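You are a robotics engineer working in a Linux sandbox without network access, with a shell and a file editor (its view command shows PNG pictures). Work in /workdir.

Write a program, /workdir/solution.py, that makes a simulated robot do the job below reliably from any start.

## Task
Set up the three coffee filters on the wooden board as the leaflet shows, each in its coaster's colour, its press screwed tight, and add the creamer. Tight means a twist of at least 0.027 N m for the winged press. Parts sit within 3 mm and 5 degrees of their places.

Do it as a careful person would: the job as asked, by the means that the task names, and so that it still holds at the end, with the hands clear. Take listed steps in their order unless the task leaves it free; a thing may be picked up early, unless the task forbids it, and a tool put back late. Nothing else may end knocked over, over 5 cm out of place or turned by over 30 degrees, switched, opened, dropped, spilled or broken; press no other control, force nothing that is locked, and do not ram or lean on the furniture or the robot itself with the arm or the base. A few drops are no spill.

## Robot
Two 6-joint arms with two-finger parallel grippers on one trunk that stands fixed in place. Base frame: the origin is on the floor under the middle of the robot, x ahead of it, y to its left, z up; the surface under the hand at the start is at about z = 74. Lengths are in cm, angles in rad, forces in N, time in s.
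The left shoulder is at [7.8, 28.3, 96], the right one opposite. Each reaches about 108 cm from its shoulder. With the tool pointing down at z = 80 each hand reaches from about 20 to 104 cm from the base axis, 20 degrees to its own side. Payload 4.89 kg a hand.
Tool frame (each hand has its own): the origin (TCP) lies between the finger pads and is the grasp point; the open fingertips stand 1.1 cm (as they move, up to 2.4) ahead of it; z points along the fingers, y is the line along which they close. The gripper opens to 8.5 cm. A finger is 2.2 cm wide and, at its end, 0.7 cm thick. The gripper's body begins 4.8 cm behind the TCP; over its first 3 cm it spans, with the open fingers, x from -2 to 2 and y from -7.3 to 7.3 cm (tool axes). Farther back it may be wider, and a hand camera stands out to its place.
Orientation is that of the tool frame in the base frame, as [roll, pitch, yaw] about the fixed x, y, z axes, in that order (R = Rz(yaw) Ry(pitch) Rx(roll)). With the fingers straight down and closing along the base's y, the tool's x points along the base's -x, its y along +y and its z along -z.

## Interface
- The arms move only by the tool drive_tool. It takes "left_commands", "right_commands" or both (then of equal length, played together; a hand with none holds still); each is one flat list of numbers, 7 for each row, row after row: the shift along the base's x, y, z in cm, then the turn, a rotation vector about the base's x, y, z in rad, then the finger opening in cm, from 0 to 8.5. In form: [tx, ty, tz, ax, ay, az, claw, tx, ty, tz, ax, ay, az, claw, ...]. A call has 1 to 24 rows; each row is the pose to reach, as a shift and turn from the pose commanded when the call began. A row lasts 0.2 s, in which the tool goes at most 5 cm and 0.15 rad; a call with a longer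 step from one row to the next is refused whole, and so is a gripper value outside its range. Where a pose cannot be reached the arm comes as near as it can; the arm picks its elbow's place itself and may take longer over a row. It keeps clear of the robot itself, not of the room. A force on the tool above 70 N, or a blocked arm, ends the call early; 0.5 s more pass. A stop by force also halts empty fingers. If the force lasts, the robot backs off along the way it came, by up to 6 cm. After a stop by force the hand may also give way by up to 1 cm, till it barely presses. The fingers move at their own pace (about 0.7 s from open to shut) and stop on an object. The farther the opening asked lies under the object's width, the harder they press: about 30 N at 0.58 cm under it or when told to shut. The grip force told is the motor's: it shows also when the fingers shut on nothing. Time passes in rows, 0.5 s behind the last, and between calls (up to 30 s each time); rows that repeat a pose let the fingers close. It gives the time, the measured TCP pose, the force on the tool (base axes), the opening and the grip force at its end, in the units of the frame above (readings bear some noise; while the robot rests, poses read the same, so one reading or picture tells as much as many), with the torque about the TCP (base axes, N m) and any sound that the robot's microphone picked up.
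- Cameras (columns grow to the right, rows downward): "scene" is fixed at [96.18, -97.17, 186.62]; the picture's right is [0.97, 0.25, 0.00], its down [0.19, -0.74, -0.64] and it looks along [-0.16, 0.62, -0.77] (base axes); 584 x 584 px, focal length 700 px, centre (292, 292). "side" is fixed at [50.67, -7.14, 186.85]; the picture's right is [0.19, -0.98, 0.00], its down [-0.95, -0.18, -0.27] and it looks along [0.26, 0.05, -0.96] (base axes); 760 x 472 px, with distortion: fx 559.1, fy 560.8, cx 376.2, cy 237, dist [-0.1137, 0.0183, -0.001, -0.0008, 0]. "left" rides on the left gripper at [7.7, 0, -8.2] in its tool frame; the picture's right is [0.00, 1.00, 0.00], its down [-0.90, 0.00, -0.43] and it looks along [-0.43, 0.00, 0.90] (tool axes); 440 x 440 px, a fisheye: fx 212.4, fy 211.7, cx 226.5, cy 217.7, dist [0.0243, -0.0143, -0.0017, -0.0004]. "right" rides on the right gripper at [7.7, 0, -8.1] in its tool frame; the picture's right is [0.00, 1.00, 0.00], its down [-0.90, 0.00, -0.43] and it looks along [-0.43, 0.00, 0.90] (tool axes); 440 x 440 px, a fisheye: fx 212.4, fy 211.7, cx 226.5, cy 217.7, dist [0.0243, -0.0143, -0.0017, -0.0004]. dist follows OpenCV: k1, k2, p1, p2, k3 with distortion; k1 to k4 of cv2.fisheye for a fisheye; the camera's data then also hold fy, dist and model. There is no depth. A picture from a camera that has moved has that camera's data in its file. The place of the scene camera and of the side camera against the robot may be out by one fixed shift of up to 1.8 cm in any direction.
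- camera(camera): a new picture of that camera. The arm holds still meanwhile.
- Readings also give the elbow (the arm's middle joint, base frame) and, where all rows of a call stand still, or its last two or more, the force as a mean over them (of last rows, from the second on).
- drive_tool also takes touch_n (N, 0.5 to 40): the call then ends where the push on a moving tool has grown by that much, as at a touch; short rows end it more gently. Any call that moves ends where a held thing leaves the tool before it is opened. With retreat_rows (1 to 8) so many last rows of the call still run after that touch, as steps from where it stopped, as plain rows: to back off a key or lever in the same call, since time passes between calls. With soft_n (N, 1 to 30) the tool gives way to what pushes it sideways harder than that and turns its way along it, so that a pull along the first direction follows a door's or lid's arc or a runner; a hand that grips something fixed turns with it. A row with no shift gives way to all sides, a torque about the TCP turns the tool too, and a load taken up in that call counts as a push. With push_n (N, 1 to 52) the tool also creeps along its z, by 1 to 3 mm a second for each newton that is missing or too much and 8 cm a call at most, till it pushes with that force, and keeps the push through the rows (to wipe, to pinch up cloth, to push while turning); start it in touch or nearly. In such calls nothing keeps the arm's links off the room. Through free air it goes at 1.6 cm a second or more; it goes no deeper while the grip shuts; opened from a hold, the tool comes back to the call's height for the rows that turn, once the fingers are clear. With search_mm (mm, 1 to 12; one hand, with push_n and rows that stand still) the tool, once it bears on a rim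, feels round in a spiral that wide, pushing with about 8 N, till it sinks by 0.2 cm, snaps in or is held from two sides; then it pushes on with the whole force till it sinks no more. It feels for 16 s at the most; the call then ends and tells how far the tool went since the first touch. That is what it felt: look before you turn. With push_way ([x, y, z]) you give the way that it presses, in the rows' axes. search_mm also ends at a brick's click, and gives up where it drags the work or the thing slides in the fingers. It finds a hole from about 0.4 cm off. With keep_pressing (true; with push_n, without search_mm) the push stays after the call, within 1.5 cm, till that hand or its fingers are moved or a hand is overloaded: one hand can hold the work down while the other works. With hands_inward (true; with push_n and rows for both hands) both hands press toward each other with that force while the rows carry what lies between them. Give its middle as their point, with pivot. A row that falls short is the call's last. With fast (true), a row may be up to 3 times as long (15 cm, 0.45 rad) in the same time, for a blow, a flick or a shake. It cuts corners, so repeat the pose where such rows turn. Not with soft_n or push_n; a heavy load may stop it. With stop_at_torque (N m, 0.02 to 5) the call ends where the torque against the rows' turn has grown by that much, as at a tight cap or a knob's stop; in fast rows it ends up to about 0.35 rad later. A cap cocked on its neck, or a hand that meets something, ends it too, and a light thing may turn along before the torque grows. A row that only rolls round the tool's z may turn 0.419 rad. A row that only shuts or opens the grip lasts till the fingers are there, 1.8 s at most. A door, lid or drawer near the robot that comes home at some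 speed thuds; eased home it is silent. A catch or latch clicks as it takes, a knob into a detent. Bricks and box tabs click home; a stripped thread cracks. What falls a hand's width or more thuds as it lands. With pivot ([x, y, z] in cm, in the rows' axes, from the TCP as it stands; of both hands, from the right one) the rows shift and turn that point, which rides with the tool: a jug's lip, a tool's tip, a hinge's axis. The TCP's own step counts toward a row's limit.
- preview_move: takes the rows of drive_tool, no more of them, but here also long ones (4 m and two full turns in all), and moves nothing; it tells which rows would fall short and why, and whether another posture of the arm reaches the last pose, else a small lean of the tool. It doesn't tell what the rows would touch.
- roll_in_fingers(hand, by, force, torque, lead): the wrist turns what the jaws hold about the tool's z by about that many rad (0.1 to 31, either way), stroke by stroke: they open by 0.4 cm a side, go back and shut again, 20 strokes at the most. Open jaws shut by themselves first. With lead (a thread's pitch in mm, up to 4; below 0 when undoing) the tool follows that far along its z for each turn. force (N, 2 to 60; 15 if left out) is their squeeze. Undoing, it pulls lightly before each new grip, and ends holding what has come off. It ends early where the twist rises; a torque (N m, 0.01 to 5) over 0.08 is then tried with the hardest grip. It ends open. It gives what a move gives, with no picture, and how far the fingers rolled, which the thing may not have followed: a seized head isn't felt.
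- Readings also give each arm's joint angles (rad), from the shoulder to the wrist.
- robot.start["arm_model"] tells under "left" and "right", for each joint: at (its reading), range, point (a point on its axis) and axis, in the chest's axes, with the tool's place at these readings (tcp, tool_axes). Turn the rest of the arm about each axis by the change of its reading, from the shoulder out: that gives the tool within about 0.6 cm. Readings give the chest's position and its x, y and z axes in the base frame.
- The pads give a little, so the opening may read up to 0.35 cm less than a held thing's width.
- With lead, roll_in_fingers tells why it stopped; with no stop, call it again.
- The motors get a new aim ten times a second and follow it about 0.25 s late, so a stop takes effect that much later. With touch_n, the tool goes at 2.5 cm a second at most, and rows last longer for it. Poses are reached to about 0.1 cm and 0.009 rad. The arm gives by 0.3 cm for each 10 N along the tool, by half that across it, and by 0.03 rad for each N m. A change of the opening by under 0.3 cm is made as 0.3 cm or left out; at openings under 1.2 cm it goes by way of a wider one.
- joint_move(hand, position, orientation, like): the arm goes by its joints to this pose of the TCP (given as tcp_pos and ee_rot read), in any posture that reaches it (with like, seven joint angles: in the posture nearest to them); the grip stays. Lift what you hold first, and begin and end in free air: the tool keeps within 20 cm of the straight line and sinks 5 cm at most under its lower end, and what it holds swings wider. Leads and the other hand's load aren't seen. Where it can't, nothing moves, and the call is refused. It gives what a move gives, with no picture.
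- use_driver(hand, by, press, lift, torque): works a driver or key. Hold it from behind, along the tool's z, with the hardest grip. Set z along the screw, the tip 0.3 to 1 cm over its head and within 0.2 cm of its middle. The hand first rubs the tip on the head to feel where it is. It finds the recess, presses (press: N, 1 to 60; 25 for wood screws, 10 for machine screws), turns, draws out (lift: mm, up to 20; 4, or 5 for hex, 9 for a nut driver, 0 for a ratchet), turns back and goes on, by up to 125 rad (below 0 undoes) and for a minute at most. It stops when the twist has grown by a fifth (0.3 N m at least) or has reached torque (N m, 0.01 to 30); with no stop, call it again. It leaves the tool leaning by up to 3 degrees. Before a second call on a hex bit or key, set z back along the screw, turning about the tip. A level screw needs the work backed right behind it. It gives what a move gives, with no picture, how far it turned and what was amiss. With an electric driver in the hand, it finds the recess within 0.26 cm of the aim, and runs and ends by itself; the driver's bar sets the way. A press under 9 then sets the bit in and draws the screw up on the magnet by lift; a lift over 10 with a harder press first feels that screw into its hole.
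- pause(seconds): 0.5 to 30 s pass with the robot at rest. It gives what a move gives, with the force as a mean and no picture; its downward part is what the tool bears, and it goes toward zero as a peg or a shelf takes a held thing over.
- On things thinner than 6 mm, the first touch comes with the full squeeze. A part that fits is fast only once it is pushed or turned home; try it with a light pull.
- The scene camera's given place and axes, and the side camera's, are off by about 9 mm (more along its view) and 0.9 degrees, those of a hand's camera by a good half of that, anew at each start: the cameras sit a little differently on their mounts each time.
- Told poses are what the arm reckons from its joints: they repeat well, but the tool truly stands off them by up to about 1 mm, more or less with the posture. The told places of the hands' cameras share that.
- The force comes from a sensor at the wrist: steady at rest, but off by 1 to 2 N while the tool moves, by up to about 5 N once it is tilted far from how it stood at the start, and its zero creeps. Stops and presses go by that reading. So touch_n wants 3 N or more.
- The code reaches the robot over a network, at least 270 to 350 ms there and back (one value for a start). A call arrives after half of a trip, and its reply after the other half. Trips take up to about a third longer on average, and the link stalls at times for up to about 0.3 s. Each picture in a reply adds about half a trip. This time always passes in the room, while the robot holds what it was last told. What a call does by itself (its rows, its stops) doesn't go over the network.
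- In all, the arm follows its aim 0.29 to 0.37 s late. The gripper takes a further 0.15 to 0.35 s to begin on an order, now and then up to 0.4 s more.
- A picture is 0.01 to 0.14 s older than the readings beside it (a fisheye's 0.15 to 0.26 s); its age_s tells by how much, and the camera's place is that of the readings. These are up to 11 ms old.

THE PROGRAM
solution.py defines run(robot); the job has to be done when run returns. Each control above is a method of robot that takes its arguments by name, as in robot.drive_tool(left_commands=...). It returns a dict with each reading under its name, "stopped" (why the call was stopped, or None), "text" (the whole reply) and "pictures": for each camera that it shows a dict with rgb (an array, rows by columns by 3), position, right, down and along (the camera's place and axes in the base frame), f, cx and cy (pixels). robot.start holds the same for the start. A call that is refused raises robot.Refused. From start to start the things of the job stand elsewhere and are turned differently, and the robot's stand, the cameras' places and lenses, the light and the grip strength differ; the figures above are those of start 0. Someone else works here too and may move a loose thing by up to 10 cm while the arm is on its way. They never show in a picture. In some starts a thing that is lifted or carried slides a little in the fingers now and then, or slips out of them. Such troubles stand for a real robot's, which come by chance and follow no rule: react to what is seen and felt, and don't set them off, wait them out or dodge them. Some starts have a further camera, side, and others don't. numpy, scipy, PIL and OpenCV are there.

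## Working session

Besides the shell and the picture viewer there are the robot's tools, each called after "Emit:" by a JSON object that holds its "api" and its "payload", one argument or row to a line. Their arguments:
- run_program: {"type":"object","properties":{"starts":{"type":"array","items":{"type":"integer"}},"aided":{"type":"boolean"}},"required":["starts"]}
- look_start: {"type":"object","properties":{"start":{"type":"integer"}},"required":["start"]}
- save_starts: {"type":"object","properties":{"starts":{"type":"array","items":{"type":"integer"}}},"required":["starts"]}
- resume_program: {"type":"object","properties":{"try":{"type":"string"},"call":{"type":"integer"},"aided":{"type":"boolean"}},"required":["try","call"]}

Start 0 reads:
time_s: 0.0
left_tcp_pos: [55.65, 34.85, 99.96]
left_ee_rot: [-3.142, 0.0, 3.14]
left_force: [0.0, 0.0, 0.0]
left_torque: [0.0, 0.0, 0.0]
left_grip_width: 8.51
left_grip_force: 0.0
left_joint angles: [-0.127, 0.044, 0.0, 1.901, 1.944, 1.571, -0.129]
left_elbow: [7.89, 41.52, 138.51]
right_tcp_pos: [54.7, -23.01, 108.9]
right_ee_rot: [3.142, -0.004, 3.14]
right_force: [0.0, 0.0, 0.0]
right_torque: [0.0, 0.0, 0.0]
right_grip_width: 8.51
right_grip_force: 0.0
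right_joint angles: [0.113, 0.042, 0.0, 1.665, 1.703, 1.571, 0.113]
right_elbow: [7.68, -41.1, 138.51]
chest position: [-0.01, -0.01, 96.01]
chest axes: [[1.0, -0.0004, 0.0], [0.0004, 1.0, 0.0], [0.0, 0.0, 1.0]]
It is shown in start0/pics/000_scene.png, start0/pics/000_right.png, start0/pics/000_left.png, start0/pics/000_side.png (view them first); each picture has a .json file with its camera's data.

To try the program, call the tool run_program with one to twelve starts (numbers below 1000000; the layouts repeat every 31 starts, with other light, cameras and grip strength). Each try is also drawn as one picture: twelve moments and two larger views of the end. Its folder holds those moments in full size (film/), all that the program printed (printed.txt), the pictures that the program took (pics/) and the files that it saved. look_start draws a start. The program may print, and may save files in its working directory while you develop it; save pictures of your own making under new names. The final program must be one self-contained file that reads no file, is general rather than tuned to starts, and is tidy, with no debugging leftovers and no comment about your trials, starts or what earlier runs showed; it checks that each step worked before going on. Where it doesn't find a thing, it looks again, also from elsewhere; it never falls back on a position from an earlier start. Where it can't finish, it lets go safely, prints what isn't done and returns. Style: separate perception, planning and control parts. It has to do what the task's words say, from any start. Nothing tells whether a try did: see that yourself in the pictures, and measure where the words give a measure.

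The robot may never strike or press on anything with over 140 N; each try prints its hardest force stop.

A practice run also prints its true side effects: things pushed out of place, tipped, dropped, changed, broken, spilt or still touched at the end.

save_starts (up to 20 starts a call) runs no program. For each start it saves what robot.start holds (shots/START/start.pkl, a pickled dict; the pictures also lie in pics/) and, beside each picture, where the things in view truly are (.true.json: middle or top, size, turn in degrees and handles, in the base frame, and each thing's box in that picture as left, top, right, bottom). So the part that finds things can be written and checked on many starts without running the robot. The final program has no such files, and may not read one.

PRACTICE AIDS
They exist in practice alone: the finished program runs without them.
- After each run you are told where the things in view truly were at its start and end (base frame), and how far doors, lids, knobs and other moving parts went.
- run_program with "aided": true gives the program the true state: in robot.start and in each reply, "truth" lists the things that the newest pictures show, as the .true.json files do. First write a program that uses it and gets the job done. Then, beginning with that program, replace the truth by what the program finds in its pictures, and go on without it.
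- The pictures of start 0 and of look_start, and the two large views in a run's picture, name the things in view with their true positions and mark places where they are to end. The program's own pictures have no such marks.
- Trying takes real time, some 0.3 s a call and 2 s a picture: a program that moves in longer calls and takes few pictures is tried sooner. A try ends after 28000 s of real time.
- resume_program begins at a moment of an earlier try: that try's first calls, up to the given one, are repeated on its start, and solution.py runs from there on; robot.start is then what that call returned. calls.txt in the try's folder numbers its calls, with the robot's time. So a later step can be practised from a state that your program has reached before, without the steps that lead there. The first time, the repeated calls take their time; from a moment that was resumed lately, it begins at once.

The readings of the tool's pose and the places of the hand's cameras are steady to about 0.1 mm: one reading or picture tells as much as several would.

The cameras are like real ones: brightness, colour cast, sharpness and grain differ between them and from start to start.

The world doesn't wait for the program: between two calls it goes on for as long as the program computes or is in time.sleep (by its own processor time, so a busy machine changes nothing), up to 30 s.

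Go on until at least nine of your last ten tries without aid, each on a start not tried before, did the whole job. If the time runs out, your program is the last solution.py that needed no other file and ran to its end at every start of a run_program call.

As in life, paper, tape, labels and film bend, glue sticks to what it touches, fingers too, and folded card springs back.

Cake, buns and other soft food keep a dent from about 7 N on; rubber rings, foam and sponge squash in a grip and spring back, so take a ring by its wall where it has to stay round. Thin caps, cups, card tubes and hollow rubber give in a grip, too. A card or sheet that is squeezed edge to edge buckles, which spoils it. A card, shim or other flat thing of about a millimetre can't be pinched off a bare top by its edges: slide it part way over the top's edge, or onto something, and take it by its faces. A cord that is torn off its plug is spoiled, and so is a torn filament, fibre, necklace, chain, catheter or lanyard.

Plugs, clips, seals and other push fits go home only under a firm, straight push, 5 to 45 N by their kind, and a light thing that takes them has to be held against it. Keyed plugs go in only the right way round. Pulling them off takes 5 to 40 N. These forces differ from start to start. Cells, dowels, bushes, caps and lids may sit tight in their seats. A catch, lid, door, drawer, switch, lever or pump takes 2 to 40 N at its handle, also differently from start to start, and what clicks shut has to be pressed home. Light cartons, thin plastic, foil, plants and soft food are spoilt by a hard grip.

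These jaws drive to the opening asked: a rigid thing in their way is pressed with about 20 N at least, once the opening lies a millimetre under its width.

```bash
cd /workdir; ls -laR . | head -50; for f in start0/pics/*.json; do echo $f; cat $f; echo; done; nproc; free -g; python3 -c "import sys,numpy,scipy,cv2,PIL;print(sys.version,numpy.__version__,scipy.__version__,cv2.__version__,PIL.__version__)"; pip list 2>/dev/null
```

```text
.:
total 16
drwxr-xr-x  4 agent agent 4096 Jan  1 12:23 .
drwxr-xr-x 22 root  root  4096 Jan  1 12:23 ..
drwxr-xr-x  2 agent agent 4096 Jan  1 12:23 pics
drwxr-xr-x  3 agent agent 4096 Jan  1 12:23 start0

./pics:
total 8
drwxr-xr-x 2 agent agent 4096 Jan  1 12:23 .
drwxr-xr-x 4 agent agent 4096 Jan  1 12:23 ..

./start0:
total 12
drwxr-xr-x 3 agent agent 4096 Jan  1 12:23 .
drwxr-xr-x 4 agent agent 4096 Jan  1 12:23 ..
drwxr-xr-x 2 agent agent 4096 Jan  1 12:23 pics

./start0/pics:
total 1584
drwxr-xr-x 2 agent agent   4096 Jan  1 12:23 .
drwxr-xr-x 3 agent agent   4096 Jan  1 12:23 ..
-rw-r--r-- 1 agent agent    270 Jan  1  1970 000_left.json
-rw-r--r-- 1 agent agent 291074 Jan  1  1970 000_left.png
-rw-r--r-- 1 agent agent    262 Jan  1  1970 000_right.json
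-rw-r--r-- 1 agent agent 302181 Jan  1  1970 000_right.png
-rw-r--r-- 1 agent agent    196 Jan  1  1970 000_scene.json
-rw-r--r-- 1 agent agent 448594 Jan  1  1970 000_scene.png
-rw-r--r-- 1 agent agent    275 Jan  1  1970 000_side.json
-rw-r--r-- 1 agent agent 546397 Jan  1  1970 000_side.png
start0/pics/000_left.json
{"position": [48.03, 34.91, 108.16], "right": [-0.0006, 1.0, 0.0009], "down": [0.9035, 0.0001, 0.4285], "along": [0.4285, 0.001, -0.9035], "f": 212.4, "cx": 226.5, "cy": 217.7, "fy": 211.7, "dist": [0.0243, -0.0143, -0.0017, -0.0004], "model": "fisheye", "age_s": 0.191}
start0/pics/000_right.json
{"position": [47.11, -23.03, 117.06], "right": [0.0, 1.0, 0.0], "down": [0.9049, 0.0, 0.4255], "along": [0.4255, 0.0001, -0.9049], "f": 212.4, "cx": 226.5, "cy": 217.7, "fy": 211.7, "dist": [0.0243, -0.0143, -0.0017, -0.0004], "model": "fisheye", "age_s": 0.226}
start0/pics/000_scene.json
{"position": [96.18, -97.17, 186.62], "right": [0.9692, 0.2463, 0.0], "down": [0.1885, -0.7417, -0.6437], "along": [-0.1586, 0.6239, -0.7652], "f": 699.9, "cx": 292.0, "cy": 292.0, "age_s": 0.051}
start0/pics/000_side.json
{"position": [50.67, -7.14, 186.85], "right": [0.1853, -0.9827, 0.0], "down": [-0.9466, -0.1785, -0.2686], "along": [0.2639, 0.0498, -0.9633], "f": 559.1, "cx": 376.2, "cy": 237.0, "fy": 560.8, "dist": [-0.1137, 0.0183, -0.001, -0.0008, 0], "model": "radial", "age_s": 0.073}
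2
               total        used        free      shared  buff/cache   available
Mem:               3           0           3           0           0           3
Swap:              0           0           0
3.13.15 (main, Aug  5 2026, 12:25:43) [GCC 15.3.0] 2.3.5 1.16.1 4.12.0 12.3.0
```

View /workdir/start0/pics/000_scene.png

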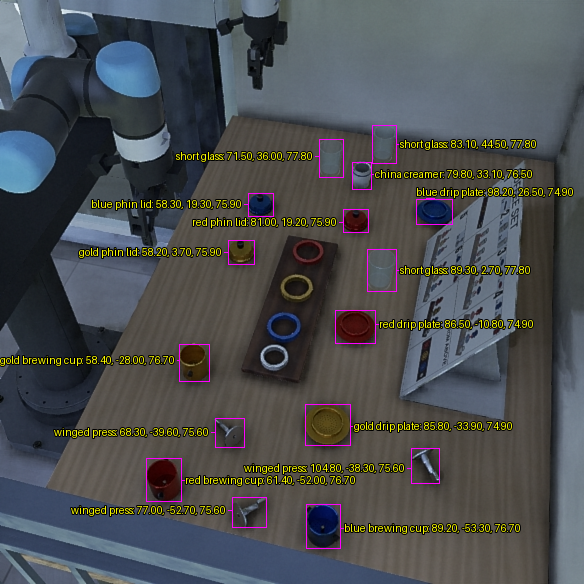

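View /workdir/start0/pics/000_side.png

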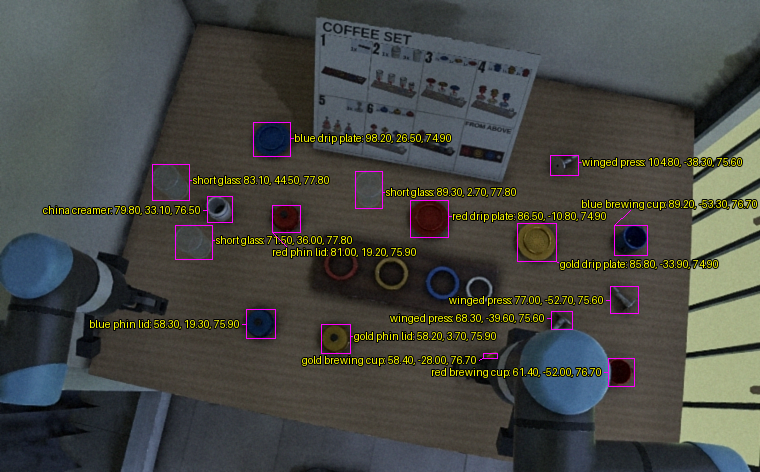

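View /workdir/start0/pics/000_left.png

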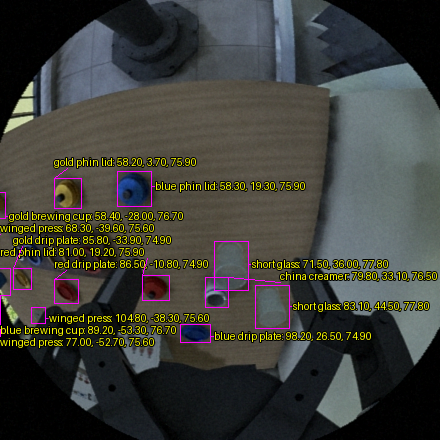

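View /workdir/start0/pics/000_right.png

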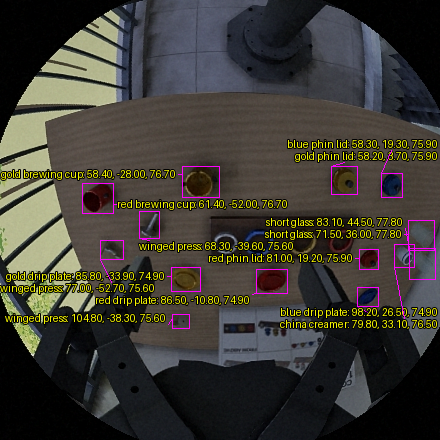

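Emit:
{"api": "save_starts", "payload": {
  "starts": [0,1,2,3,4,5,6,7,8,9,10,11,12,13,14,15,16,17,18,19]
}}

```text
shots/0: start.pkl, pics/000_scene.true.json, pics/000_right.true.json, pics/000_left.true.json, pics/000_side.true.json
shots/1: start.pkl, pics/000_scene.true.json, pics/000_right.true.json, pics/000_left.true.json, pics/000_side.true.json
shots/2: start.pkl, pics/000_scene.true.json, pics/000_right.true.json, pics/000_left.true.json, pics/000_side.true.json
shots/3: start.pkl, pics/000_scene.true.json, pics/000_right.true.json, pics/000_left.true.json, pics/000_side.true.json
shots/4: start.pkl, pics/000_scene.true.json, pics/000_right.true.json, pics/000_left.true.json, pics/000_side.true.json
shots/5: start.pkl, pics/000_scene.true.json, pics/000_right.true.json, pics/000_left.true.json, pics/000_side.true.json
shots/6: start.pkl, pics/000_scene.true.json, pics/000_right.true.json, pics/000_left.true.json, pics/000_side.true.json
shots/7: start.pkl, pics/000_scene.true.json, pics/000_right.true.json, pics/000_left.true.json, pics/000_side.true.json
shots/8: start.pkl, pics/000_scene.true.json, pics/000_right.true.json, pics/000_left.true.json, pics/000_side.true.json
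shots/9: start.pkl, pics/000_scene.true.json, pics/000_right.true.json, pics/000_left.true.json, pics/000_side.true.json
shots/10: start.pkl, pics/000_scene.true.json, pics/000_right.true.json, pics/000_left.true.json, pics/000_side.true.json
shots/11: start.pkl, pics/000_scene.true.json, pics/000_right.true.json, pics/000_left.true.json, pics/000_side.true.json
shots/12: start.pkl, pics/000_scene.true.json, pics/000_right.true.json, pics/000_left.true.json, pics/000_side.true.json
shots/13: start.pkl, pics/000_scene.true.json, pics/000_right.true.json, pics/000_left.true.json, pics/000_side.true.json
shots/14: start.pkl, pics/000_scene.true.json, pics/000_right.true.json, pics/000_left.true.json, pics/000_side.true.json
shots/15: start.pkl, pics/000_scene.true.json, pics/000_right.true.json, pics/000_left.true.json, pics/000_side.true.json
shots/16: start.pkl, pics/000_scene.true.json, pics/000_right.true.json, pics/000_left.true.json, pics/000_side.true.json
shots/17: start.pkl, pics/000_scene.true.json, pics/000_right.true.json, pics/000_left.true.json, pics/000_side.true.json
shots/18: start.pkl, pics/000_scene.true.json, pics/000_right.true.json, pics/000_left.true.json, pics/000_side.true.json
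shots/19: start.pkl, pics/000_scene.true.json, pics/000_right.true.json, pics/000_left.true.json, pics/000_side.true.json
```

Emit:
{"api": "save_starts", "payload": {
  "starts": [20,21,22,23,24,25,26,27,28,29,30,31,32,33,34,35,36,37,38,39]
}}

```text
shots/20: start.pkl, pics/000_scene.true.json, pics/000_right.true.json, pics/000_left.true.json, pics/000_side.true.json
shots/21: start.pkl, pics/000_scene.true.json, pics/000_right.true.json, pics/000_left.true.json, pics/000_side.true.json
shots/22: start.pkl, pics/000_scene.true.json, pics/000_right.true.json, pics/000_left.true.json, pics/000_side.true.json
shots/23: start.pkl, pics/000_scene.true.json, pics/000_right.true.json, pics/000_left.true.json, pics/000_side.true.json
shots/24: start.pkl, pics/000_scene.true.json, pics/000_right.true.json, pics/000_left.true.json, pics/000_side.true.json
shots/25: start.pkl, pics/000_scene.true.json, pics/000_right.true.json, pics/000_left.true.json, pics/000_side.true.json
shots/26: start.pkl, pics/000_scene.true.json, pics/000_right.true.json, pics/000_left.true.json, pics/000_side.true.json
shots/27: start.pkl, pics/000_scene.true.json, pics/000_right.true.json, pics/000_left.true.json, pics/000_side.true.json
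shots/28: start.pkl, pics/000_scene.true.json, pics/000_right.true.json, pics/000_left.true.json, pics/000_side.true.json
shots/29: start.pkl, pics/000_scene.true.json, pics/000_right.true.json, pics/000_left.true.json, pics/000_side.true.json
shots/30: start.pkl, pics/000_scene.true.json, pics/000_right.true.json, pics/000_left.true.json, pics/000_side.true.json
shots/31: start.pkl, pics/000_scene.true.json, pics/000_right.true.json, pics/000_left.true.json, pics/000_side.true.json
shots/32: start.pkl, pics/000_scene.true.json, pics/000_right.true.json, pics/000_left.true.json, pics/000_side.true.json
shots/33: start.pkl, pics/000_scene.true.json, pics/000_right.true.json, pics/000_left.true.json, pics/000_side.true.json
shots/34: start.pkl, pics/000_scene.true.json, pics/000_right.true.json, pics/000_left.true.json, pics/000_side.true.json
shots/35: start.pkl, pics/000_scene.true.json, pics/000_right.true.json, pics/000_left.true.json, pics/000_side.true.json
shots/36: start.pkl, pics/000_scene.true.json, pics/000_right.true.json, pics/000_left.true.json, pics/000_side.true.json
shots/37: start.pkl, pics/000_scene.true.json, pics/000_right.true.json, pics/000_left.true.json, pics/000_side.true.json
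shots/38: start.pkl, pics/000_scene.true.json, pics/000_right.true.json, pics/000_left.true.json, pics/000_side.true.json
shots/39: start.pkl, pics/000_scene.true.json, pics/000_right.true.json, pics/000_left.true.json, pics/000_side.true.json
```

```bash
cd /workdir; ls -R shots/0; cat shots/0/pics/000_scene.true.json; python3 -c "
import pickle
d=pickle.load(open('shots/0/start.pkl','rb'))
for k,v in d.items():
    if k=='pictures':
        for c,p in v.items(): print(c,{a:(b.shape if hasattr(b,'shape') else b) for a,b in p.items()})
    else: print(k,':',v)
"
```

```text
shots/0:
pics
start.pkl

shots/0/pics:
000_left.json
000_left.png
000_left.true.json
000_right.json
000_right.png
000_right.true.json
000_scene.json
000_scene.png
000_scene.true.json
000_side.json
000_side.png
000_side.true.json
{"time_s": 0.0, "things": [{"name": "short glass", "centre": [71.5, 36.0, 77.8], "size": [5.7, 5.7, 7.5], "yaw": -140.0, "tilt": 0, "foot_top_z": [74.0, 81.5], "box": [319, 139, 343, 177]}, {"name": "red drip plate", "centre": [86.5, -10.8, 74.9], "size": [8.2, 8.2, 1.9], "yaw": 2.0, "tilt": 0, "foot_top_z": [74.0, 75.9], "box": [335, 310, 375, 343]}, {"name": "red brewing cup", "centre": [61.4, -52.0, 76.7], "size": [7.0, 5.1, 5.5], "yaw": -76.0, "tilt": 0, "foot_top_z": [74.0, 79.5], "box": [146, 458, 181, 501]}, {"name": "red phin lid", "centre": [81.0, 19.2, 75.9], "size": [5.8, 5.8, 3.9], "yaw": -79.0, "tilt": 0, "foot_top_z": [74.0, 77.9], "box": [343, 209, 368, 232]}, {"name": "short glass", "centre": [83.1, 44.5, 77.8], "size": [5.7, 5.7, 7.5], "yaw": 179.0, "tilt": 0, "foot_top_z": [74.0, 81.5], "box": [372, 125, 396, 163]}, {"name": "gold drip plate", "centre": [85.8, -33.9, 74.9], "size": [8.2, 8.2, 1.9], "yaw": 52.0, "tilt": 0, "foot_top_z": [74.0, 75.9], "box":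 [305, 404, 350, 445]}, {"name": "gold brewing cup", "centre": [58.4, -28.0, 76.7], "size": [7.0, 5.1, 5.5], "yaw": 98.0, "tilt": 0, "foot_top_z": [74.0, 79.5], "box": [179, 344, 209, 381]}, {"name": "gold phin lid", "centre": [58.2, 3.7, 75.9], "size": [5.8, 5.8, 3.9], "yaw": -123.0, "tilt": 0, "foot_top_z": [74.0, 77.9], "box": [228, 240, 254, 264]}, {"name": "short glass", "centre": [89.3, 2.7, 77.8], "size": [5.7, 5.7, 7.5], "yaw": 151.0, "tilt": 0, "foot_top_z": [74.0, 81.5], "box": [367, 249, 396, 291]}, {"name": "blue drip plate", "centre": [98.2, 26.5, 74.9], "size": [8.2, 8.2, 1.9], "yaw": -11.0, "tilt": 0, "foot_top_z": [74.0, 75.9], "box": [416, 199, 452, 224]}, {"name": "blue brewing cup", "centre": [89.2, -53.3, 76.7], "size": [7.0, 5.1, 5.5], "yaw": 147.0, "tilt": 0, "foot_top_z": [74.0, 79.5], "box": [306, 504, 340, 548]}, {"name": "blue phin lid", "centre": [58.3, 19.3, 75.9], "size": [5.8, 5.8, 3.9], "yaw": -131.0, "tilt": 0, "foot_top_z": [74.0, 77.9], "box": [248, 193, 273, 216]}, {"name": "china creamer", "centre": [79.8, 33.1, 76.5], "size": [4.6, 4.5, 5.0], "yaw": -95.0, "tilt": 0, "foot_top_z": [74.0, 79.0], "box": [352, 162, 371, 189]}, {"name": "winged press", "centre": [68.3, -39.6, 75.6], "size": [4.3, 4.3, 5.2], "yaw": 148.0, "tilt": 102, "foot_top_z": [73.0, 78.2], "box": [215, 418, 244, 447]}, {"name": "winged press", "centre": [77.0, -52.7, 75.6], "size": [4.3, 4.3, 5.2], "yaw": 48.0, "tilt": 102, "foot_top_z": [73.0, 78.2], "box": [232, 497, 266, 527]}, {"name": "winged press", "centre": [104.8, -38.3, 75.6], "size": [4.3, 4.3, 5.2], "yaw": -52.0, "tilt": 102, "foot_top_z": [73.0, 78.2], "box": [411, 448, 439, 483]}]}stopped : None
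text : time_s: 0.0
left_tcp_pos: [55.65, 34.85, 99.96]
left_ee_rot: [-3.142, 0.0, 3.14]
left_force: [0.0, 0.0, 0.0]
left_torque: [0.0, 0.0, 0.0]
left_grip_width: 8.51
left_grip_force: 0.0
left_joint angles: [-0.127, 0.044, 0.0, 1.901, 1.944, 1.571, -0.129]
left_elbow: [7.89, 41.52, 138.51]
right_tcp_pos: [54.7, -23.01, 108.9]
right_ee_rot: [3.142, -0.004, 3.14]
right_force: [0.0, 0.0, 0.0]
right_torque: [0.0, 0.0, 0.0]
right_grip_width: 8.51
right_grip_force: 0.0
right_joint angles: [0.113, 0.042, 0.0, 1.665, 1.703, 1.571, 0.113]
right_elbow: [7.68, -41.1, 138.51]
chest position: [-0.01, -0.01, 96.01]
chest axes: [[1.0, -0.0004, 0.0], [0.0004, 1.0, 0.0], [0.0, 0.0, 1.0]]
time_s : 0.0
left_tcp_pos : [55.65, 34.85, 99.96]
left_ee_rot : [-3.142, 0.0, 3.14]
left_force : [0.0, 0.0, 0.0]
left_torque : [0.0, 0.0, 0.0]
left_grip_width : 8.51
left_grip_force : 0.0
left_joint angles : [-0.127, 0.044, 0.0, 1.901, 1.944, 1.571, -0.129]
left_elbow : [7.89, 41.52, 138.51]
right_tcp_pos : [54.7, -23.01, 108.9]
right_ee_rot : [3.142, -0.004, 3.14]
right_force : [0.0, 0.0, 0.0]
right_torque : [0.0, 0.0, 0.0]
right_grip_width : 8.51
right_grip_force : 0.0
right_joint angles : [0.113, 0.042, 0.0, 1.665, 1.703, 1.571, 0.113]
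right_elbow : [7.68, -41.1, 138.51]
chest position : [-0.01, -0.01, 96.01]
chest axes : [[1.0, -0.0004, 0.0], [0.0004, 1.0, 0.0], [0.0, 0.0, 1.0]]
scene {'position': (3,), 'right': (3,), 'down': (3,), 'along': (3,), 'f': 699.9, 'cx': 292.0, 'cy': 292.0, 'age_s': 0.051, 'rgb': (584, 584, 3)}
right {'position': (3,), 'right': (3,), 'down': (3,), 'along': (3,), 'f': 212.4, 'cx': 226.5, 'cy': 217.7, 'fy': 211.7, 'dist': (4,), 'model': 'fisheye', 'age_s': 0.226, 'rgb': (440, 440, 3)}
left {'position': (3,), 'right': (3,), 'down': (3,), 'along': (3,), 'f': 212.4, 'cx': 226.5, 'cy': 217.7, 'fy': 211.7, 'dist': (4,), 'model': 'fisheye', 'age_s': 0.191, 'rgb': (440, 440, 3)}
side {'position': (3,), 'right': (3,), 'down': (3,), 'along': (3,), 'f': 559.1, 'cx': 376.2, 'cy': 237.0, 'fy': 560.8, 'dist': (5,), 'model': 'radial', 'age_s': 0.073, 'rgb': (472, 760, 3)}
arm_model : {'left': {'at': [-0.12811, 0.04311, 0.0, 1.90136, 1.94447, 1.5708, -0.12863], 'range': [[-2.96706, 2.96706], [-1.65806, 1.95477], [0.0, 0.0], [0.03491, 2.86234], [-1.15192, 4.76475], [-2.96706, 2.96706], [-3.05433, 3.05433]], 'point': [[6.0, 42.0, 0.0], [7.76, 28.31, 0.0], [7.76, 28.31, 0.0], [7.9, 41.54, 42.46], [44.1, 46.2, 28.15], [45.72, 33.61, 28.15], [55.64, 34.88, 18.15]], 'axis': [[0.0, 0.0, -1.0], [-0.1278, 0.9918, 0.0], [0.0, 0.0, 0.0], [-0.1278, 0.9918, 0.0], [0.1278, -0.9918, 0.0], [0.9918, 0.1278, 0.0], [0.0, 0.0001, 1.0]], 'slides': [False, False, False, False, False, False, False], 'tcp': [55.64, 34.88, 3.95], 'tool_axes': [[-1.0, 0.0005, 0.0], [0.0005, 1.0, -0.0001], [0.0, -0.0001, -1.0]]}, 'right': {'at': [0.11257, 0.04206, 0.0, 1.66522, 1.70414, 1.57115, 0.11362], 'range': [[-2.96706, 2.96706], [-1.65806, 1.95477], [0.0, 0.0], [0.03491, 2.86234], [-1.15192, 4.76475], [-2.96706, 2.96706], [-3.05433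, 3.05433]], 'point': [[6.0, -42.0, 0.0], [4.45, -28.29, 0.0], [4.45, -28.29, 0.0], [7.7, -41.1, 42.46], [46.29, -36.74, 37.13], [44.86, -24.12, 37.13], [54.77, -23.0, 27.09]], 'axis': [[0.0, 0.0, 1.0], [-0.1124, 0.9937, 0.0], [0.0, 0.0, 0.0], [-0.1124, 0.9937, 0.0], [0.1124, -0.9937, 0.0], [-0.9937, -0.1124, 0.0032], [-0.0032, -0.0007, -1.0]], 'slides': [False, False, False, False, False, False, False], 'tcp': [54.72, -23.01, 12.89], 'tool_axes': [[-1.0, 0.001, 0.0032], [0.001, 1.0, -0.0007], [-0.0032, -0.0007, -1.0]]}}
```

```bash
cd /workdir; mkdir -p tmp; cat > tmp/mont.py <<'E'
import pickle,sys,numpy as np,cv2
def load(s): return pickle.load(open(f'shots/{s}/start.pkl','rb'))
for k in range(0,36,6):
    ims=[]
    for s in range(k,k+6):
        d=load(s); im=d['pictures']['scene']['rgb'].copy()
        cv2.putText(im,str(s)+' '+','.join(d['pictures'].keys()),(5,20),0,0.6,(255,255,0),2)
        ims.append(cv2.resize(im,(584,584)))
    m=np.vstack([np.hstack(ims[:3]),np.hstack(ims[3:])])
    cv2.imwrite(f'tmp/scene_{k}.png',m[:,:,::-1])
for s in range(40):
    d=load(s)
    print(s,[(c,p['rgb'].shape[:2],np.round(p['position']).tolist(),p['f']) for c,p in d['pictures'].items() if c in('scene','side')],d['left_tcp_pos'],d['right_tcp_pos'],d['chest position'])
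E
python3 tmp/mont.py
```

```text
0 [('scene', (584, 584), [96.0, -97.0, 187.0], 699.9), ('side', (472, 760), [51.0, -7.0, 187.0], 559.1)] [55.65, 34.85, 99.96] [54.7, -23.01, 108.9] [-0.01, -0.01, 96.01]
1 [('scene', (584, 584), [48.0, -77.0, 145.0], 516.2), ('side', (472, 760), [52.0, 15.0, 183.0], 336.5)] [52.02, 20.9, 101.7] [62.63, -19.99, 109.11] [0.0, 0.0, 96.0]
2 [('scene', (584, 584), [43.0, -76.0, 148.0], 611.8), ('side', (472, 760), [100.0, -21.0, 183.0], 411.1)] [64.22, 23.25, 98.82] [65.03, -22.27, 108.23] [-0.01, -0.01, 96.0]
3 [('scene', (584, 584), [94.0, -89.0, 147.0], 598.3), ('side', (472, 760), [53.0, -23.0, 190.0], 416.0)] [51.03, 23.17, 105.0] [55.53, -32.31, 103.94] [-0.02, -0.0, 96.0]
4 [('scene', (584, 584), [86.0, -88.0, 150.0], 564.2), ('side', (472, 760), [51.0, 0.0, 186.0], 494.0)] [67.21, 23.14, 99.54] [66.74, -38.53, 106.52] [0.01, -0.01, 96.01]
5 [('scene', (584, 584), [93.0, -88.0, 155.0], 550.3), ('side', (472, 760), [56.0, -26.0, 185.0], 470.3)] [51.8, 21.45, 108.95] [55.04, -24.57, 100.83] [0.0, 0.02, 96.01]
6 [('scene', (584, 584), [114.0, -75.0, 186.0], 756.3), ('side', (472, 760), [54.0, 7.0, 184.0], 418.0)] [54.17, 37.45, 98.31] [60.3, -13.92, 105.04] [-0.02, -0.0, 95.98]
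7 [('scene', (584, 584), [60.0, -99.0, 177.0], 780.4), ('side', (472, 760), [58.0, -13.0, 186.0], 534.6)] [58.52, 28.72, 104.66] [61.38, -18.48, 100.96] [0.01, -0.01, 96.0]
8 [('scene', (584, 584), [23.0, -68.0, 196.0], 750.9), ('side', (472, 760), [47.0, -6.0, 184.0], 582.9)] [71.62, 27.36, 98.5] [57.97, -24.19, 103.77] [-0.01, 0.01, 96.0]
9 [('scene', (584, 584), [66.0, -61.0, 164.0], 509.7), ('side', (472, 760), [52.0, 21.0, 187.0], 531.0)] [51.78, 21.41, 100.62] [53.61, -16.42, 104.1] [0.02, -0.02, 95.99]
10 [('scene', (584, 584), [53.0, -71.0, 156.0], 507.6), ('side', (472, 760), [42.0, -42.0, 213.0], 489.3)] [57.72, 22.2, 98.34] [51.15, -22.89, 107.96] [0.0, -0.0, 96.0]
11 [('scene', (584, 584), [3.0, -84.0, 222.0], 802.3), ('side', (472, 760), [83.0, -19.0, 186.0], 379.8)] [67.54, 40.62, 108.34] [54.41, -13.56, 107.88] [0.0, -0.01, 96.0]
12 [('scene', (584, 584), [59.0, -83.0, 159.0], 498.6), ('side', (472, 760), [46.0, -26.0, 184.0], 532.3)] [49.59, 26.16, 102.01] [56.92, -28.94, 101.62] [0.0, -0.0, 96.01]
13 [('scene', (584, 584), [90.0, -65.0, 160.0], 502.0), ('side', (472, 760), [32.0, -4.0, 216.0], 582.9)] [65.35, 39.66, 99.94] [59.91, -11.09, 104.04] [0.01, -0.01, 96.0]
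14 [('scene', (584, 584), [42.0, -71.0, 146.0], 658.8), ('side', (472, 760), [48.0, -11.0, 183.0], 532.1)] [62.85, 32.58, 106.94] [54.58, -12.56, 103.3] [0.02, 0.0, 96.0]
15 [('scene', (584, 584), [65.0, -75.0, 153.0], 578.8), ('side', (472, 760), [53.0, -21.0, 186.0], 413.5)] [66.17, 31.45, 100.72] [56.96, -20.86, 108.87] [-0.01, -0.0, 95.98]
16 [('scene', (584, 584), [57.0, -84.0, 153.0], 511.6), ('side', (472, 760), [49.0, -30.0, 185.0], 404.9)] [60.31, 15.55, 108.21] [51.83, -33.13, 104.37] [0.01, 0.01, 95.98]
17 [('scene', (584, 584), [100.0, -76.0, 144.0], 603.2), ('side', (472, 760), [51.0, -14.0, 190.0], 488.6)] [68.28, 32.23, 103.68] [61.99, -19.01, 104.15] [0.0, -0.01, 95.99]
18 [('scene', (584, 584), [112.0, -57.0, 158.0], 599.2), ('side', (472, 760), [48.0, -1.0, 183.0], 538.7)] [57.88, 30.95, 102.65] [57.93, -15.89, 104.26] [0.0, -0.0, 96.0]
19 [('scene', (584, 584), [53.0, -79.0, 151.0], 583.4), ('side', (472, 760), [34.0, 5.0, 181.0], 452.8)] [71.3, 29.86, 101.2] [59.6, -26.97, 108.25] [-0.03, -0.01, 96.0]
20 [('scene', (584, 584), [79.0, -71.0, 163.0], 497.8), ('side', (472, 760), [54.0, 3.0, 190.0], 557.3)] [66.08, 33.37, 101.36] [57.28, -20.14, 102.1] [0.02, 0.0, 95.99]
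21 [('scene', (584, 584), [87.0, -63.0, 166.0], 510.7), ('side', (472, 760), [52.0, -20.0, 189.0], 415.9)] [59.57, 28.22, 108.05] [61.59, -18.74, 108.75] [-0.0, -0.0, 96.02]
22 [('scene', (584, 584), [33.0, -78.0, 144.0], 529.9), ('side', (472, 760), [52.0, 3.0, 185.0], 399.7)] [48.93, 27.18, 100.02] [65.17, -24.8, 108.94] [-0.0, -0.0, 95.99]
23 [('scene', (584, 584), [112.0, -67.0, 199.0], 738.2), ('side', (472, 760), [48.0, 13.0, 184.0], 426.6)] [56.92, 18.77, 99.07] [55.87, -27.25, 106.11] [0.01, -0.01, 96.0]
24 [('scene', (584, 584), [111.0, -88.0, 194.0], 701.2), ('side', (472, 760), [50.0, 24.0, 184.0], 505.0)] [55.81, 24.21, 98.31] [65.57, -28.87, 106.04] [-0.0, 0.01, 96.0]
25 [('scene', (584, 584), [92.0, -72.0, 166.0], 546.8), ('side', (472, 760), [52.0, -7.0, 185.0], 430.5)] [54.55, 12.86, 102.84] [62.05, -29.82, 102.38] [-0.0, 0.01, 96.01]
26 [('scene', (584, 584), [101.0, -64.0, 154.0], 546.2), ('side', (472, 760), [49.0, -12.0, 180.0], 530.8)] [56.17, 22.47, 101.65] [54.18, -14.41, 101.37] [-0.0, -0.0, 96.01]
27 [('scene', (584, 584), [99.0, -64.0, 172.0], 522.9), ('side', (472, 760), [38.0, -9.0, 221.0], 582.9)] [71.21, 32.93, 98.94] [64.68, -30.28, 101.23] [-0.01, 0.0, 95.98]
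28 [('scene', (584, 584), [55.0, -78.0, 149.0], 514.3), ('side', (472, 760), [52.0, -24.0, 182.0], 441.1)] [61.16, 28.5, 104.64] [60.27, -21.66, 106.77] [0.01, 0.02, 96.0]
29 [('scene', (584, 584), [37.0, -74.0, 148.0], 617.1), ('side', (472, 760), [61.0, -35.0, 185.0], 435.3)] [64.41, 34.14, 108.61] [62.89, -14.73, 107.38] [-0.0, 0.0, 96.0]
30 [('scene', (584, 584), [87.0, -58.0, 161.0], 580.4), ('side', (472, 760), [55.0, -14.0, 186.0], 461.2)] [68.45, 35.84, 99.75] [65.18, -28.32, 98.26] [0.01, 0.0, 96.0]
31 [('scene', (584, 584), [24.0, -72.0, 140.0], 485.0), ('side', (472, 760), [53.0, 26.0, 183.0], 535.3)] [59.58, 31.64, 100.82] [59.32, -17.6, 109.07] [0.0, 0.01, 95.99]
32 [('scene', (584, 584), [113.0, -62.0, 153.0], 532.9), ('side', (472, 760), [46.0, 23.0, 179.0], 379.9)] [64.08, 25.07, 104.74] [63.81, -26.33, 105.66] [-0.01, 0.0, 96.01]
33 [('scene', (584, 584), [111.0, -46.0, 168.0], 521.0), ('side', (472, 760), [50.0, 3.0, 188.0], 510.0)] [70.6, 35.2, 100.07] [67.24, -28.05, 101.13] [-0.0, 0.0, 96.0]
34 [('scene', (584, 584), [100.0, -74.0, 162.0], 570.2), ('side', (472, 760), [34.0, -19.0, 186.0], 489.5)] [63.11, 18.89, 105.69] [62.49, -35.75, 108.54] [0.01, -0.0, 95.99]
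35 [('scene', (584, 584), [29.0, -85.0, 144.0], 591.1), ('side', (472, 760), [42.0, 8.0, 182.0], 466.1)] [51.66, 21.77, 98.47] [65.03, -30.76, 105.77] [-0.01, 0.02, 96.0]
36 [('scene', (584, 584), [6.0, -97.0, 168.0], 802.3), ('side', (472, 760), [74.0, -24.0, 188.0], 386.8)] [54.02, 15.14, 99.15] [64.83, -27.36, 107.91] [-0.01, 0.0, 96.0]
37 [('scene', (584, 584), [54.0, -75.0, 143.0], 642.8), ('side', (472, 760), [53.0, 12.0, 184.0], 414.4)] [56.22, 40.45, 105.62] [62.6, -20.31, 103.94] [0.02, 0.02, 95.99]
38 [('scene', (584, 584), [92.0, -60.0, 168.0], 509.0), ('side', (472, 760), [39.0, -8.0, 218.0], 582.9)] [55.27, 22.24, 104.03] [53.14, -17.85, 102.91] [0.01, -0.01, 96.02]
39 [('scene', (584, 584), [47.0, -96.0, 185.0], 792.8), ('side', (472, 760), [81.0, -25.0, 187.0], 401.3)] [70.96, 25.86, 98.18] [52.01, -20.91, 105.41] [0.0, -0.0, 96.0]
```

View /workdir/tmp/scene_0.png

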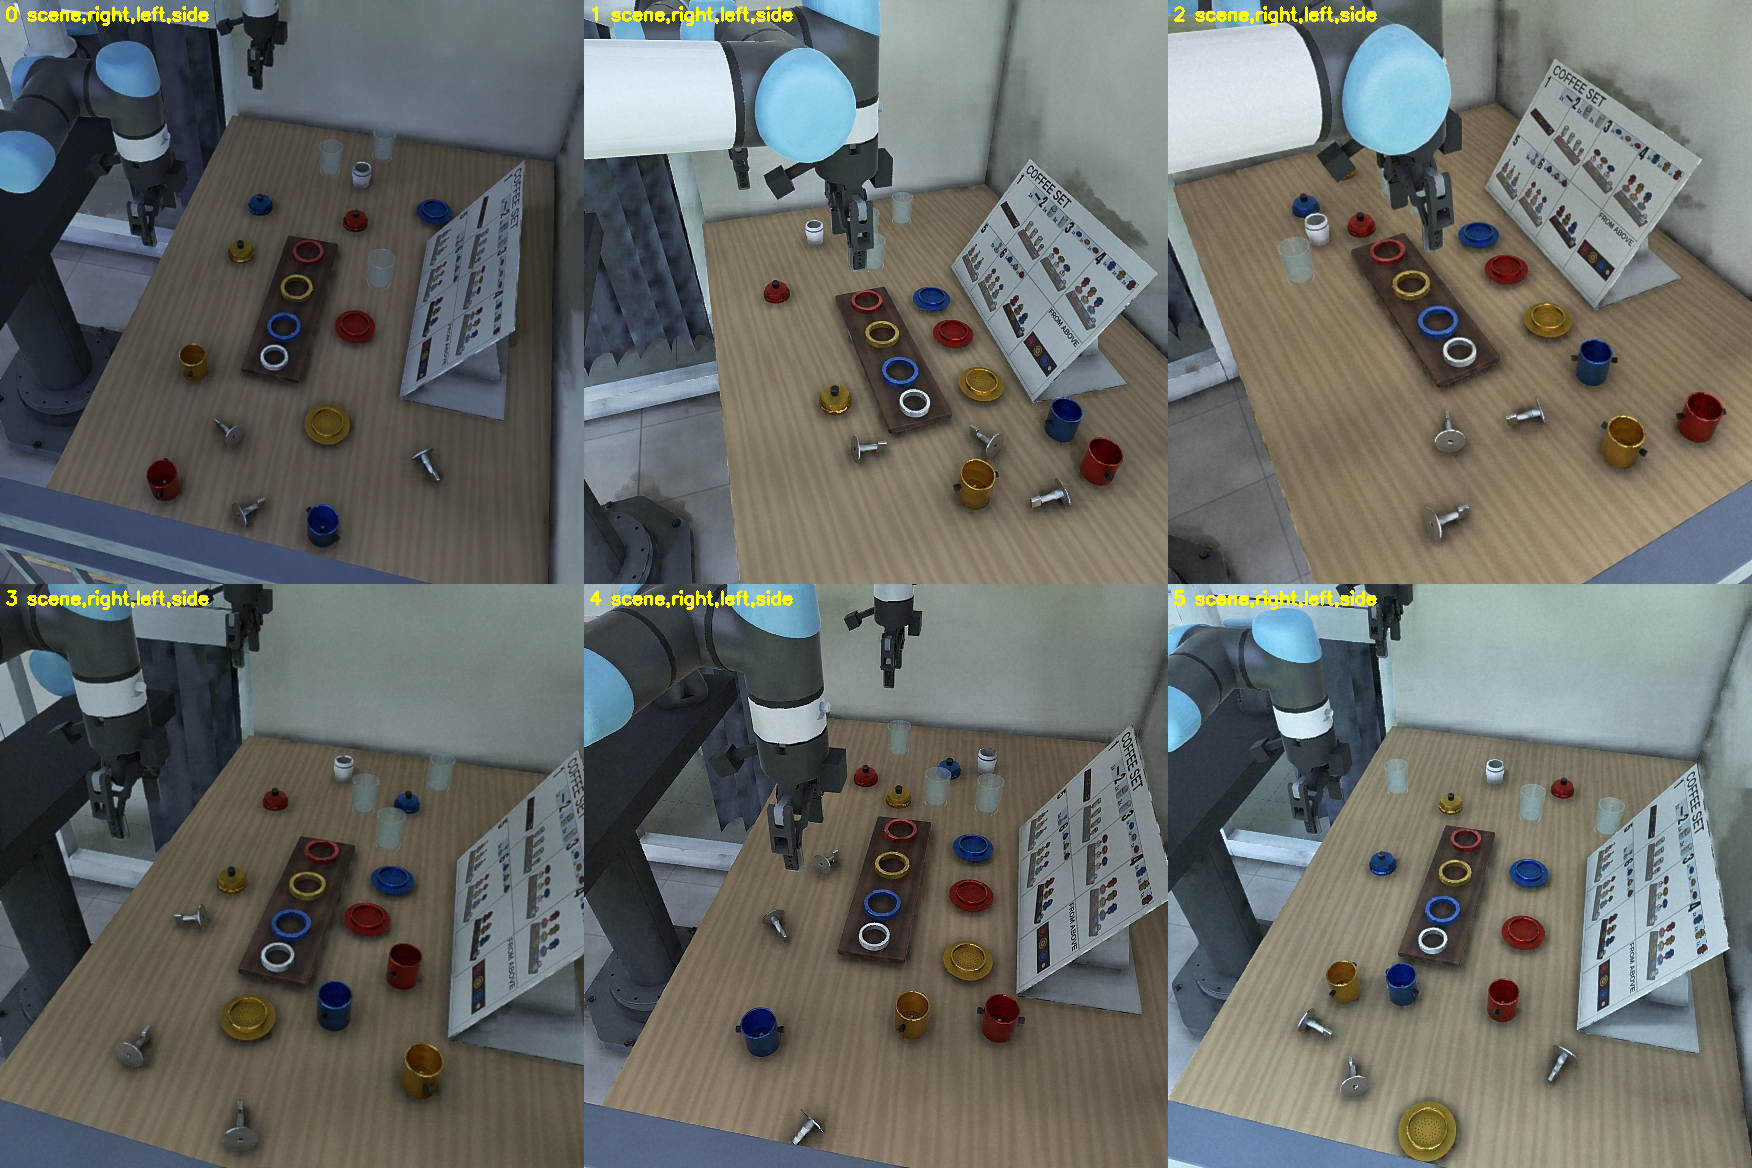

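```bash
cd /workdir; cat > tmp/stats.py <<'E'
import json,glob,numpy as np,collections,cv2
def truth(s):
    T={}
    for f in glob.glob(f'shots/{s}/pics/*.true.json'):
        for t in json.load(open(f))['things']:
            T[(t['name'],tuple(t['centre']))]=t
    return list(T.values())
if __name__=='__main__':
    A=collections.defaultdict(list)
    for s in range(40):
        T=truth(s)
        print(s,len(T),end='; ')
        for t in T: A[t['name']].append(t['centre']+[t['tilt']]+t['size']+t['foot_top_z'])
        P=np.array([t['centre'][:2] for t in T]); D=np.linalg.norm(P[:,None]-P[None],axis=2)+np.eye(len(P))*99
        i,j=np.unravel_index(D.argmin(),D.shape); print(round(D.min(),1),T[i]['name'],T[j]['name'])
    for k,v in A.items():
        v=np.array(v); print(k,len(v),'\n  min',v.min(0),'\n  max',v.max(0))
    im=np.full((700,1300,3),255,np.uint8)
    col={'glass':(0,160,0),'plate':(255,0,0),'cup':(0,0,255),'lid':(255,0,255),'creamer':(0,0,0),'press':(0,180,180)}
    for k,v in A.items():
        for p in v: cv2.circle(im,(int(650-p[1]*10),int(700-(p[0]-45)*10)),5,col[k.split()[-1]],-1)
    for y in range(-60,61,10): cv2.putText(im,str(y),(650-y*10,690),0,0.5,(0,0,0))
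    for x in range(50,115,10): cv2.putText(im,str(x),(5,700-(x-45)*10),0,0.5,(0,0,0))
    cv2.imwrite('tmp/scatter.png',im)
E
python3 tmp/stats.py
```

```text
0 16; 8.8 short glass china creamer
1 16; 8.6 red brewing cup blue brewing cup
2 16; 8.8 red phin lid china creamer
3 16; 9.7 short glass blue phin lid
4 16; 8.4 short glass gold phin lid
5 16; 8.5 gold brewing cup winged press
6 16; 8.0 blue brewing cup winged press
7 16; 10.7 red brewing cup gold drip plate
8 16; 9.5 red phin lid short glass
9 16; 9.3 blue brewing cup winged press
10 16; 10.0 gold drip plate winged press
11 16; 10.0 gold phin lid blue phin lid
12 16; 10.4 red phin lid blue phin lid
13 16; 10.2 short glass short glass
14 16; 10.2 winged press winged press
15 16; 9.7 red phin lid gold phin lid
16 16; 9.6 gold brewing cup winged press
17 16; 10.0 blue phin lid china creamer
18 16; 10.1 short glass short glass
19 16; 10.4 red brewing cup gold brewing cup
20 16; 11.2 blue phin lid china creamer
21 16; 9.6 red brewing cup winged press
22 16; 10.5 short glass short glass
23 16; 9.8 red brewing cup gold brewing cup
24 16; 9.4 gold drip plate winged press
25 16; 9.5 blue brewing cup winged press
26 16; 7.8 gold brewing cup winged press
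27 16; 9.3 short glass china creamer
28 16; 8.0 blue phin lid winged press
29 16; 9.9 gold brewing cup winged press
30 16; 8.2 winged press winged press
31 16; 8.8 short glass china creamer
32 16; 8.6 red brewing cup blue brewing cup
33 16; 8.8 red phin lid china creamer
34 16; 9.8 short glass blue phin lid
35 16; 8.4 short glass gold phin lid
36 16; 8.5 gold brewing cup winged press
37 16; 8.0 blue brewing cup winged press
38 16; 10.7 red brewing cup gold drip plate
39 16; 9.5 red phin lid short glass
short glass 120 
  min [49.8 -1.7 77.8  0.   5.7  5.7  7.5 74.  81.5] 
  max [107.   53.5  77.8   0.    5.7   5.7   7.5  74.   81.5]
red drip plate 40 
  min [ 60.9 -21.2  74.9   0.    8.2   8.2   1.9  74.   75.9] 
  max [96.   9.2 74.9  0.   8.2  8.2  1.9 74.  75.9]
red brewing cup 40 
  min [ 61.4 -52.   76.7   0.    7.    5.1   5.5  74.   79.5] 
  max [102.7 -21.4  76.7   0.    7.    5.1   5.5  74.   79.5]
red phin lid 40 
  min [54.7 13.2 75.9  0.   5.8  5.8  3.9 74.  77.9] 
  max [108.3  48.8  75.9   0.    5.8   5.8   3.9  74.   77.9]
gold drip plate 40 
  min [ 58.1 -60.1  74.9   0.    8.2   8.2   1.9  74.   75.9] 
  max [95.4  2.  74.9  0.   8.2  8.2  1.9 74.  75.9]
gold brewing cup 40 
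  min [ 51.  -60.2  76.7   0.    7.    5.1   5.5  74.   79.5] 
  max [ 99.1 -13.2  76.7   0.    7.    5.1   5.5  74.   79.5]
gold phin lid 40 
  min [ 53.3 -17.   75.9   0.    5.8   5.8   3.9  74.   77.9] 
  max [107.6  49.   75.9   0.    5.8   5.8   3.9  74.   77.9]
blue drip plate 40 
  min [78.6 -5.  74.9  0.   8.2  8.2  1.9 74.  75.9] 
  max [100.7  47.3  74.9   0.    8.2   8.2   1.9  74.   75.9]
blue brewing cup 40 
  min [ 50.8 -63.6  76.7   0.    7.    5.1   5.5  74.   79.5] 
  max [100.9  -3.   76.7   0.    7.    5.1   5.5  74.   79.5]
blue phin lid 40 
  min [ 51.4 -11.5  75.9   0.    5.8   5.8   3.9  74.   77.9] 
  max [107.6  49.1  75.9   0.    5.8   5.8   3.9  74.   77.9]
china creamer 40 
  min [49.8  7.5 76.5  0.   4.6  4.5  5.  74.  79. ] 
  max [105.1  49.3  76.5   0.    4.6   4.5   5.   74.   79. ]
winged press 120 
  min [ 53.4 -62.1  75.6 102.    4.3   4.3   5.2  73.   78.2] 
  max [112.5  -2.   75.6 102.    4.3   4.3   5.2  73.   78.2]
```

View /workdir/tmp/scatter.png

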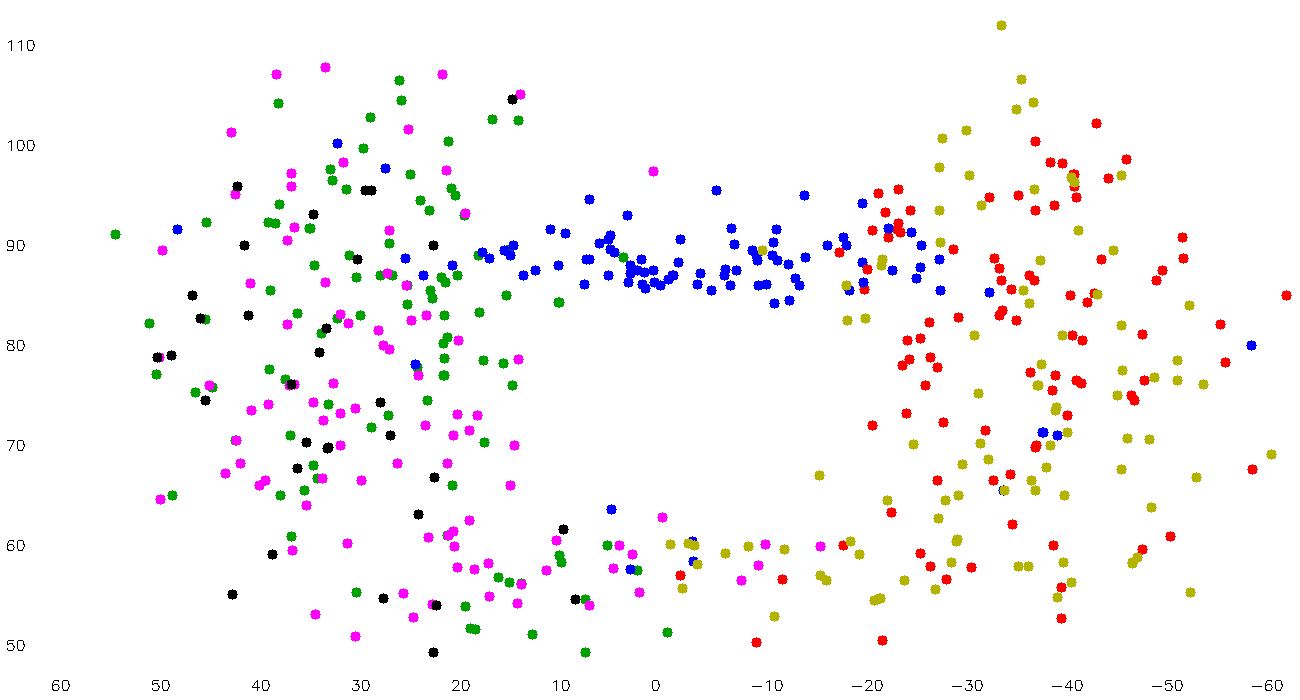

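Emit:
{"api": "look_start", "payload": {
  "start": 2
}}

```text
time_s: 0.0
left_tcp_pos: [64.22, 23.25, 98.82]
left_ee_rot: [-3.141, 0.0, 3.14]
left_force: [0.0, 0.0, 0.0]
left_torque: [0.0, 0.0, 0.0]
left_grip_width: 8.51
left_grip_force: 0.1
left_joint angles: [0.091, 0.307, 0.0, 1.614, 1.922, 1.573, 0.089]
left_elbow: [18.69, 40.09, 136.5]
right_tcp_pos: [65.03, -22.27, 108.23]
right_ee_rot: [3.141, 0.001, 3.138]
right_force: [0.0, 0.0, 0.0]
right_torque: [0.0, 0.0, 0.0]
right_grip_width: 8.51
right_grip_force: 0.1
right_joint angles: [0.106, 0.281, 0.0, 1.401, 1.684, 1.571, 0.108]
right_elbow: [17.61, -40.08, 136.78]
chest position: [-0.01, -0.01, 96.0]
chest axes: [[1.0, -0.0004, 0.0], [0.0004, 1.0, 0.0], [0.0, 0.0, 1.0]]
pictures: runs/003_start2/pics/000_scene.png, runs/003_start2/pics/000_right.png, runs/003_start2/pics/000_left.png, runs/003_start2/pics/000_side.png
```

```bash
cd /workdir; python3 -c "
import pickle,cv2,numpy as np
d=pickle.load(open('shots/2/start.pkl','rb'))
im=d['pictures']['scene']['rgb'][40:330,300:560]
d=pickle.load(open('shots/8/start.pkl','rb'))
im2=d['pictures']['side']['rgb']
cv2.imwrite('tmp/a.png',cv2.resize(im,None,fx=4,fy=4,interpolation=cv2.INTER_CUBIC)[:,:,::-1])
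"; ls runs runs/*
```

```text
runs:
003_start2

runs/003_start2:
pics
```

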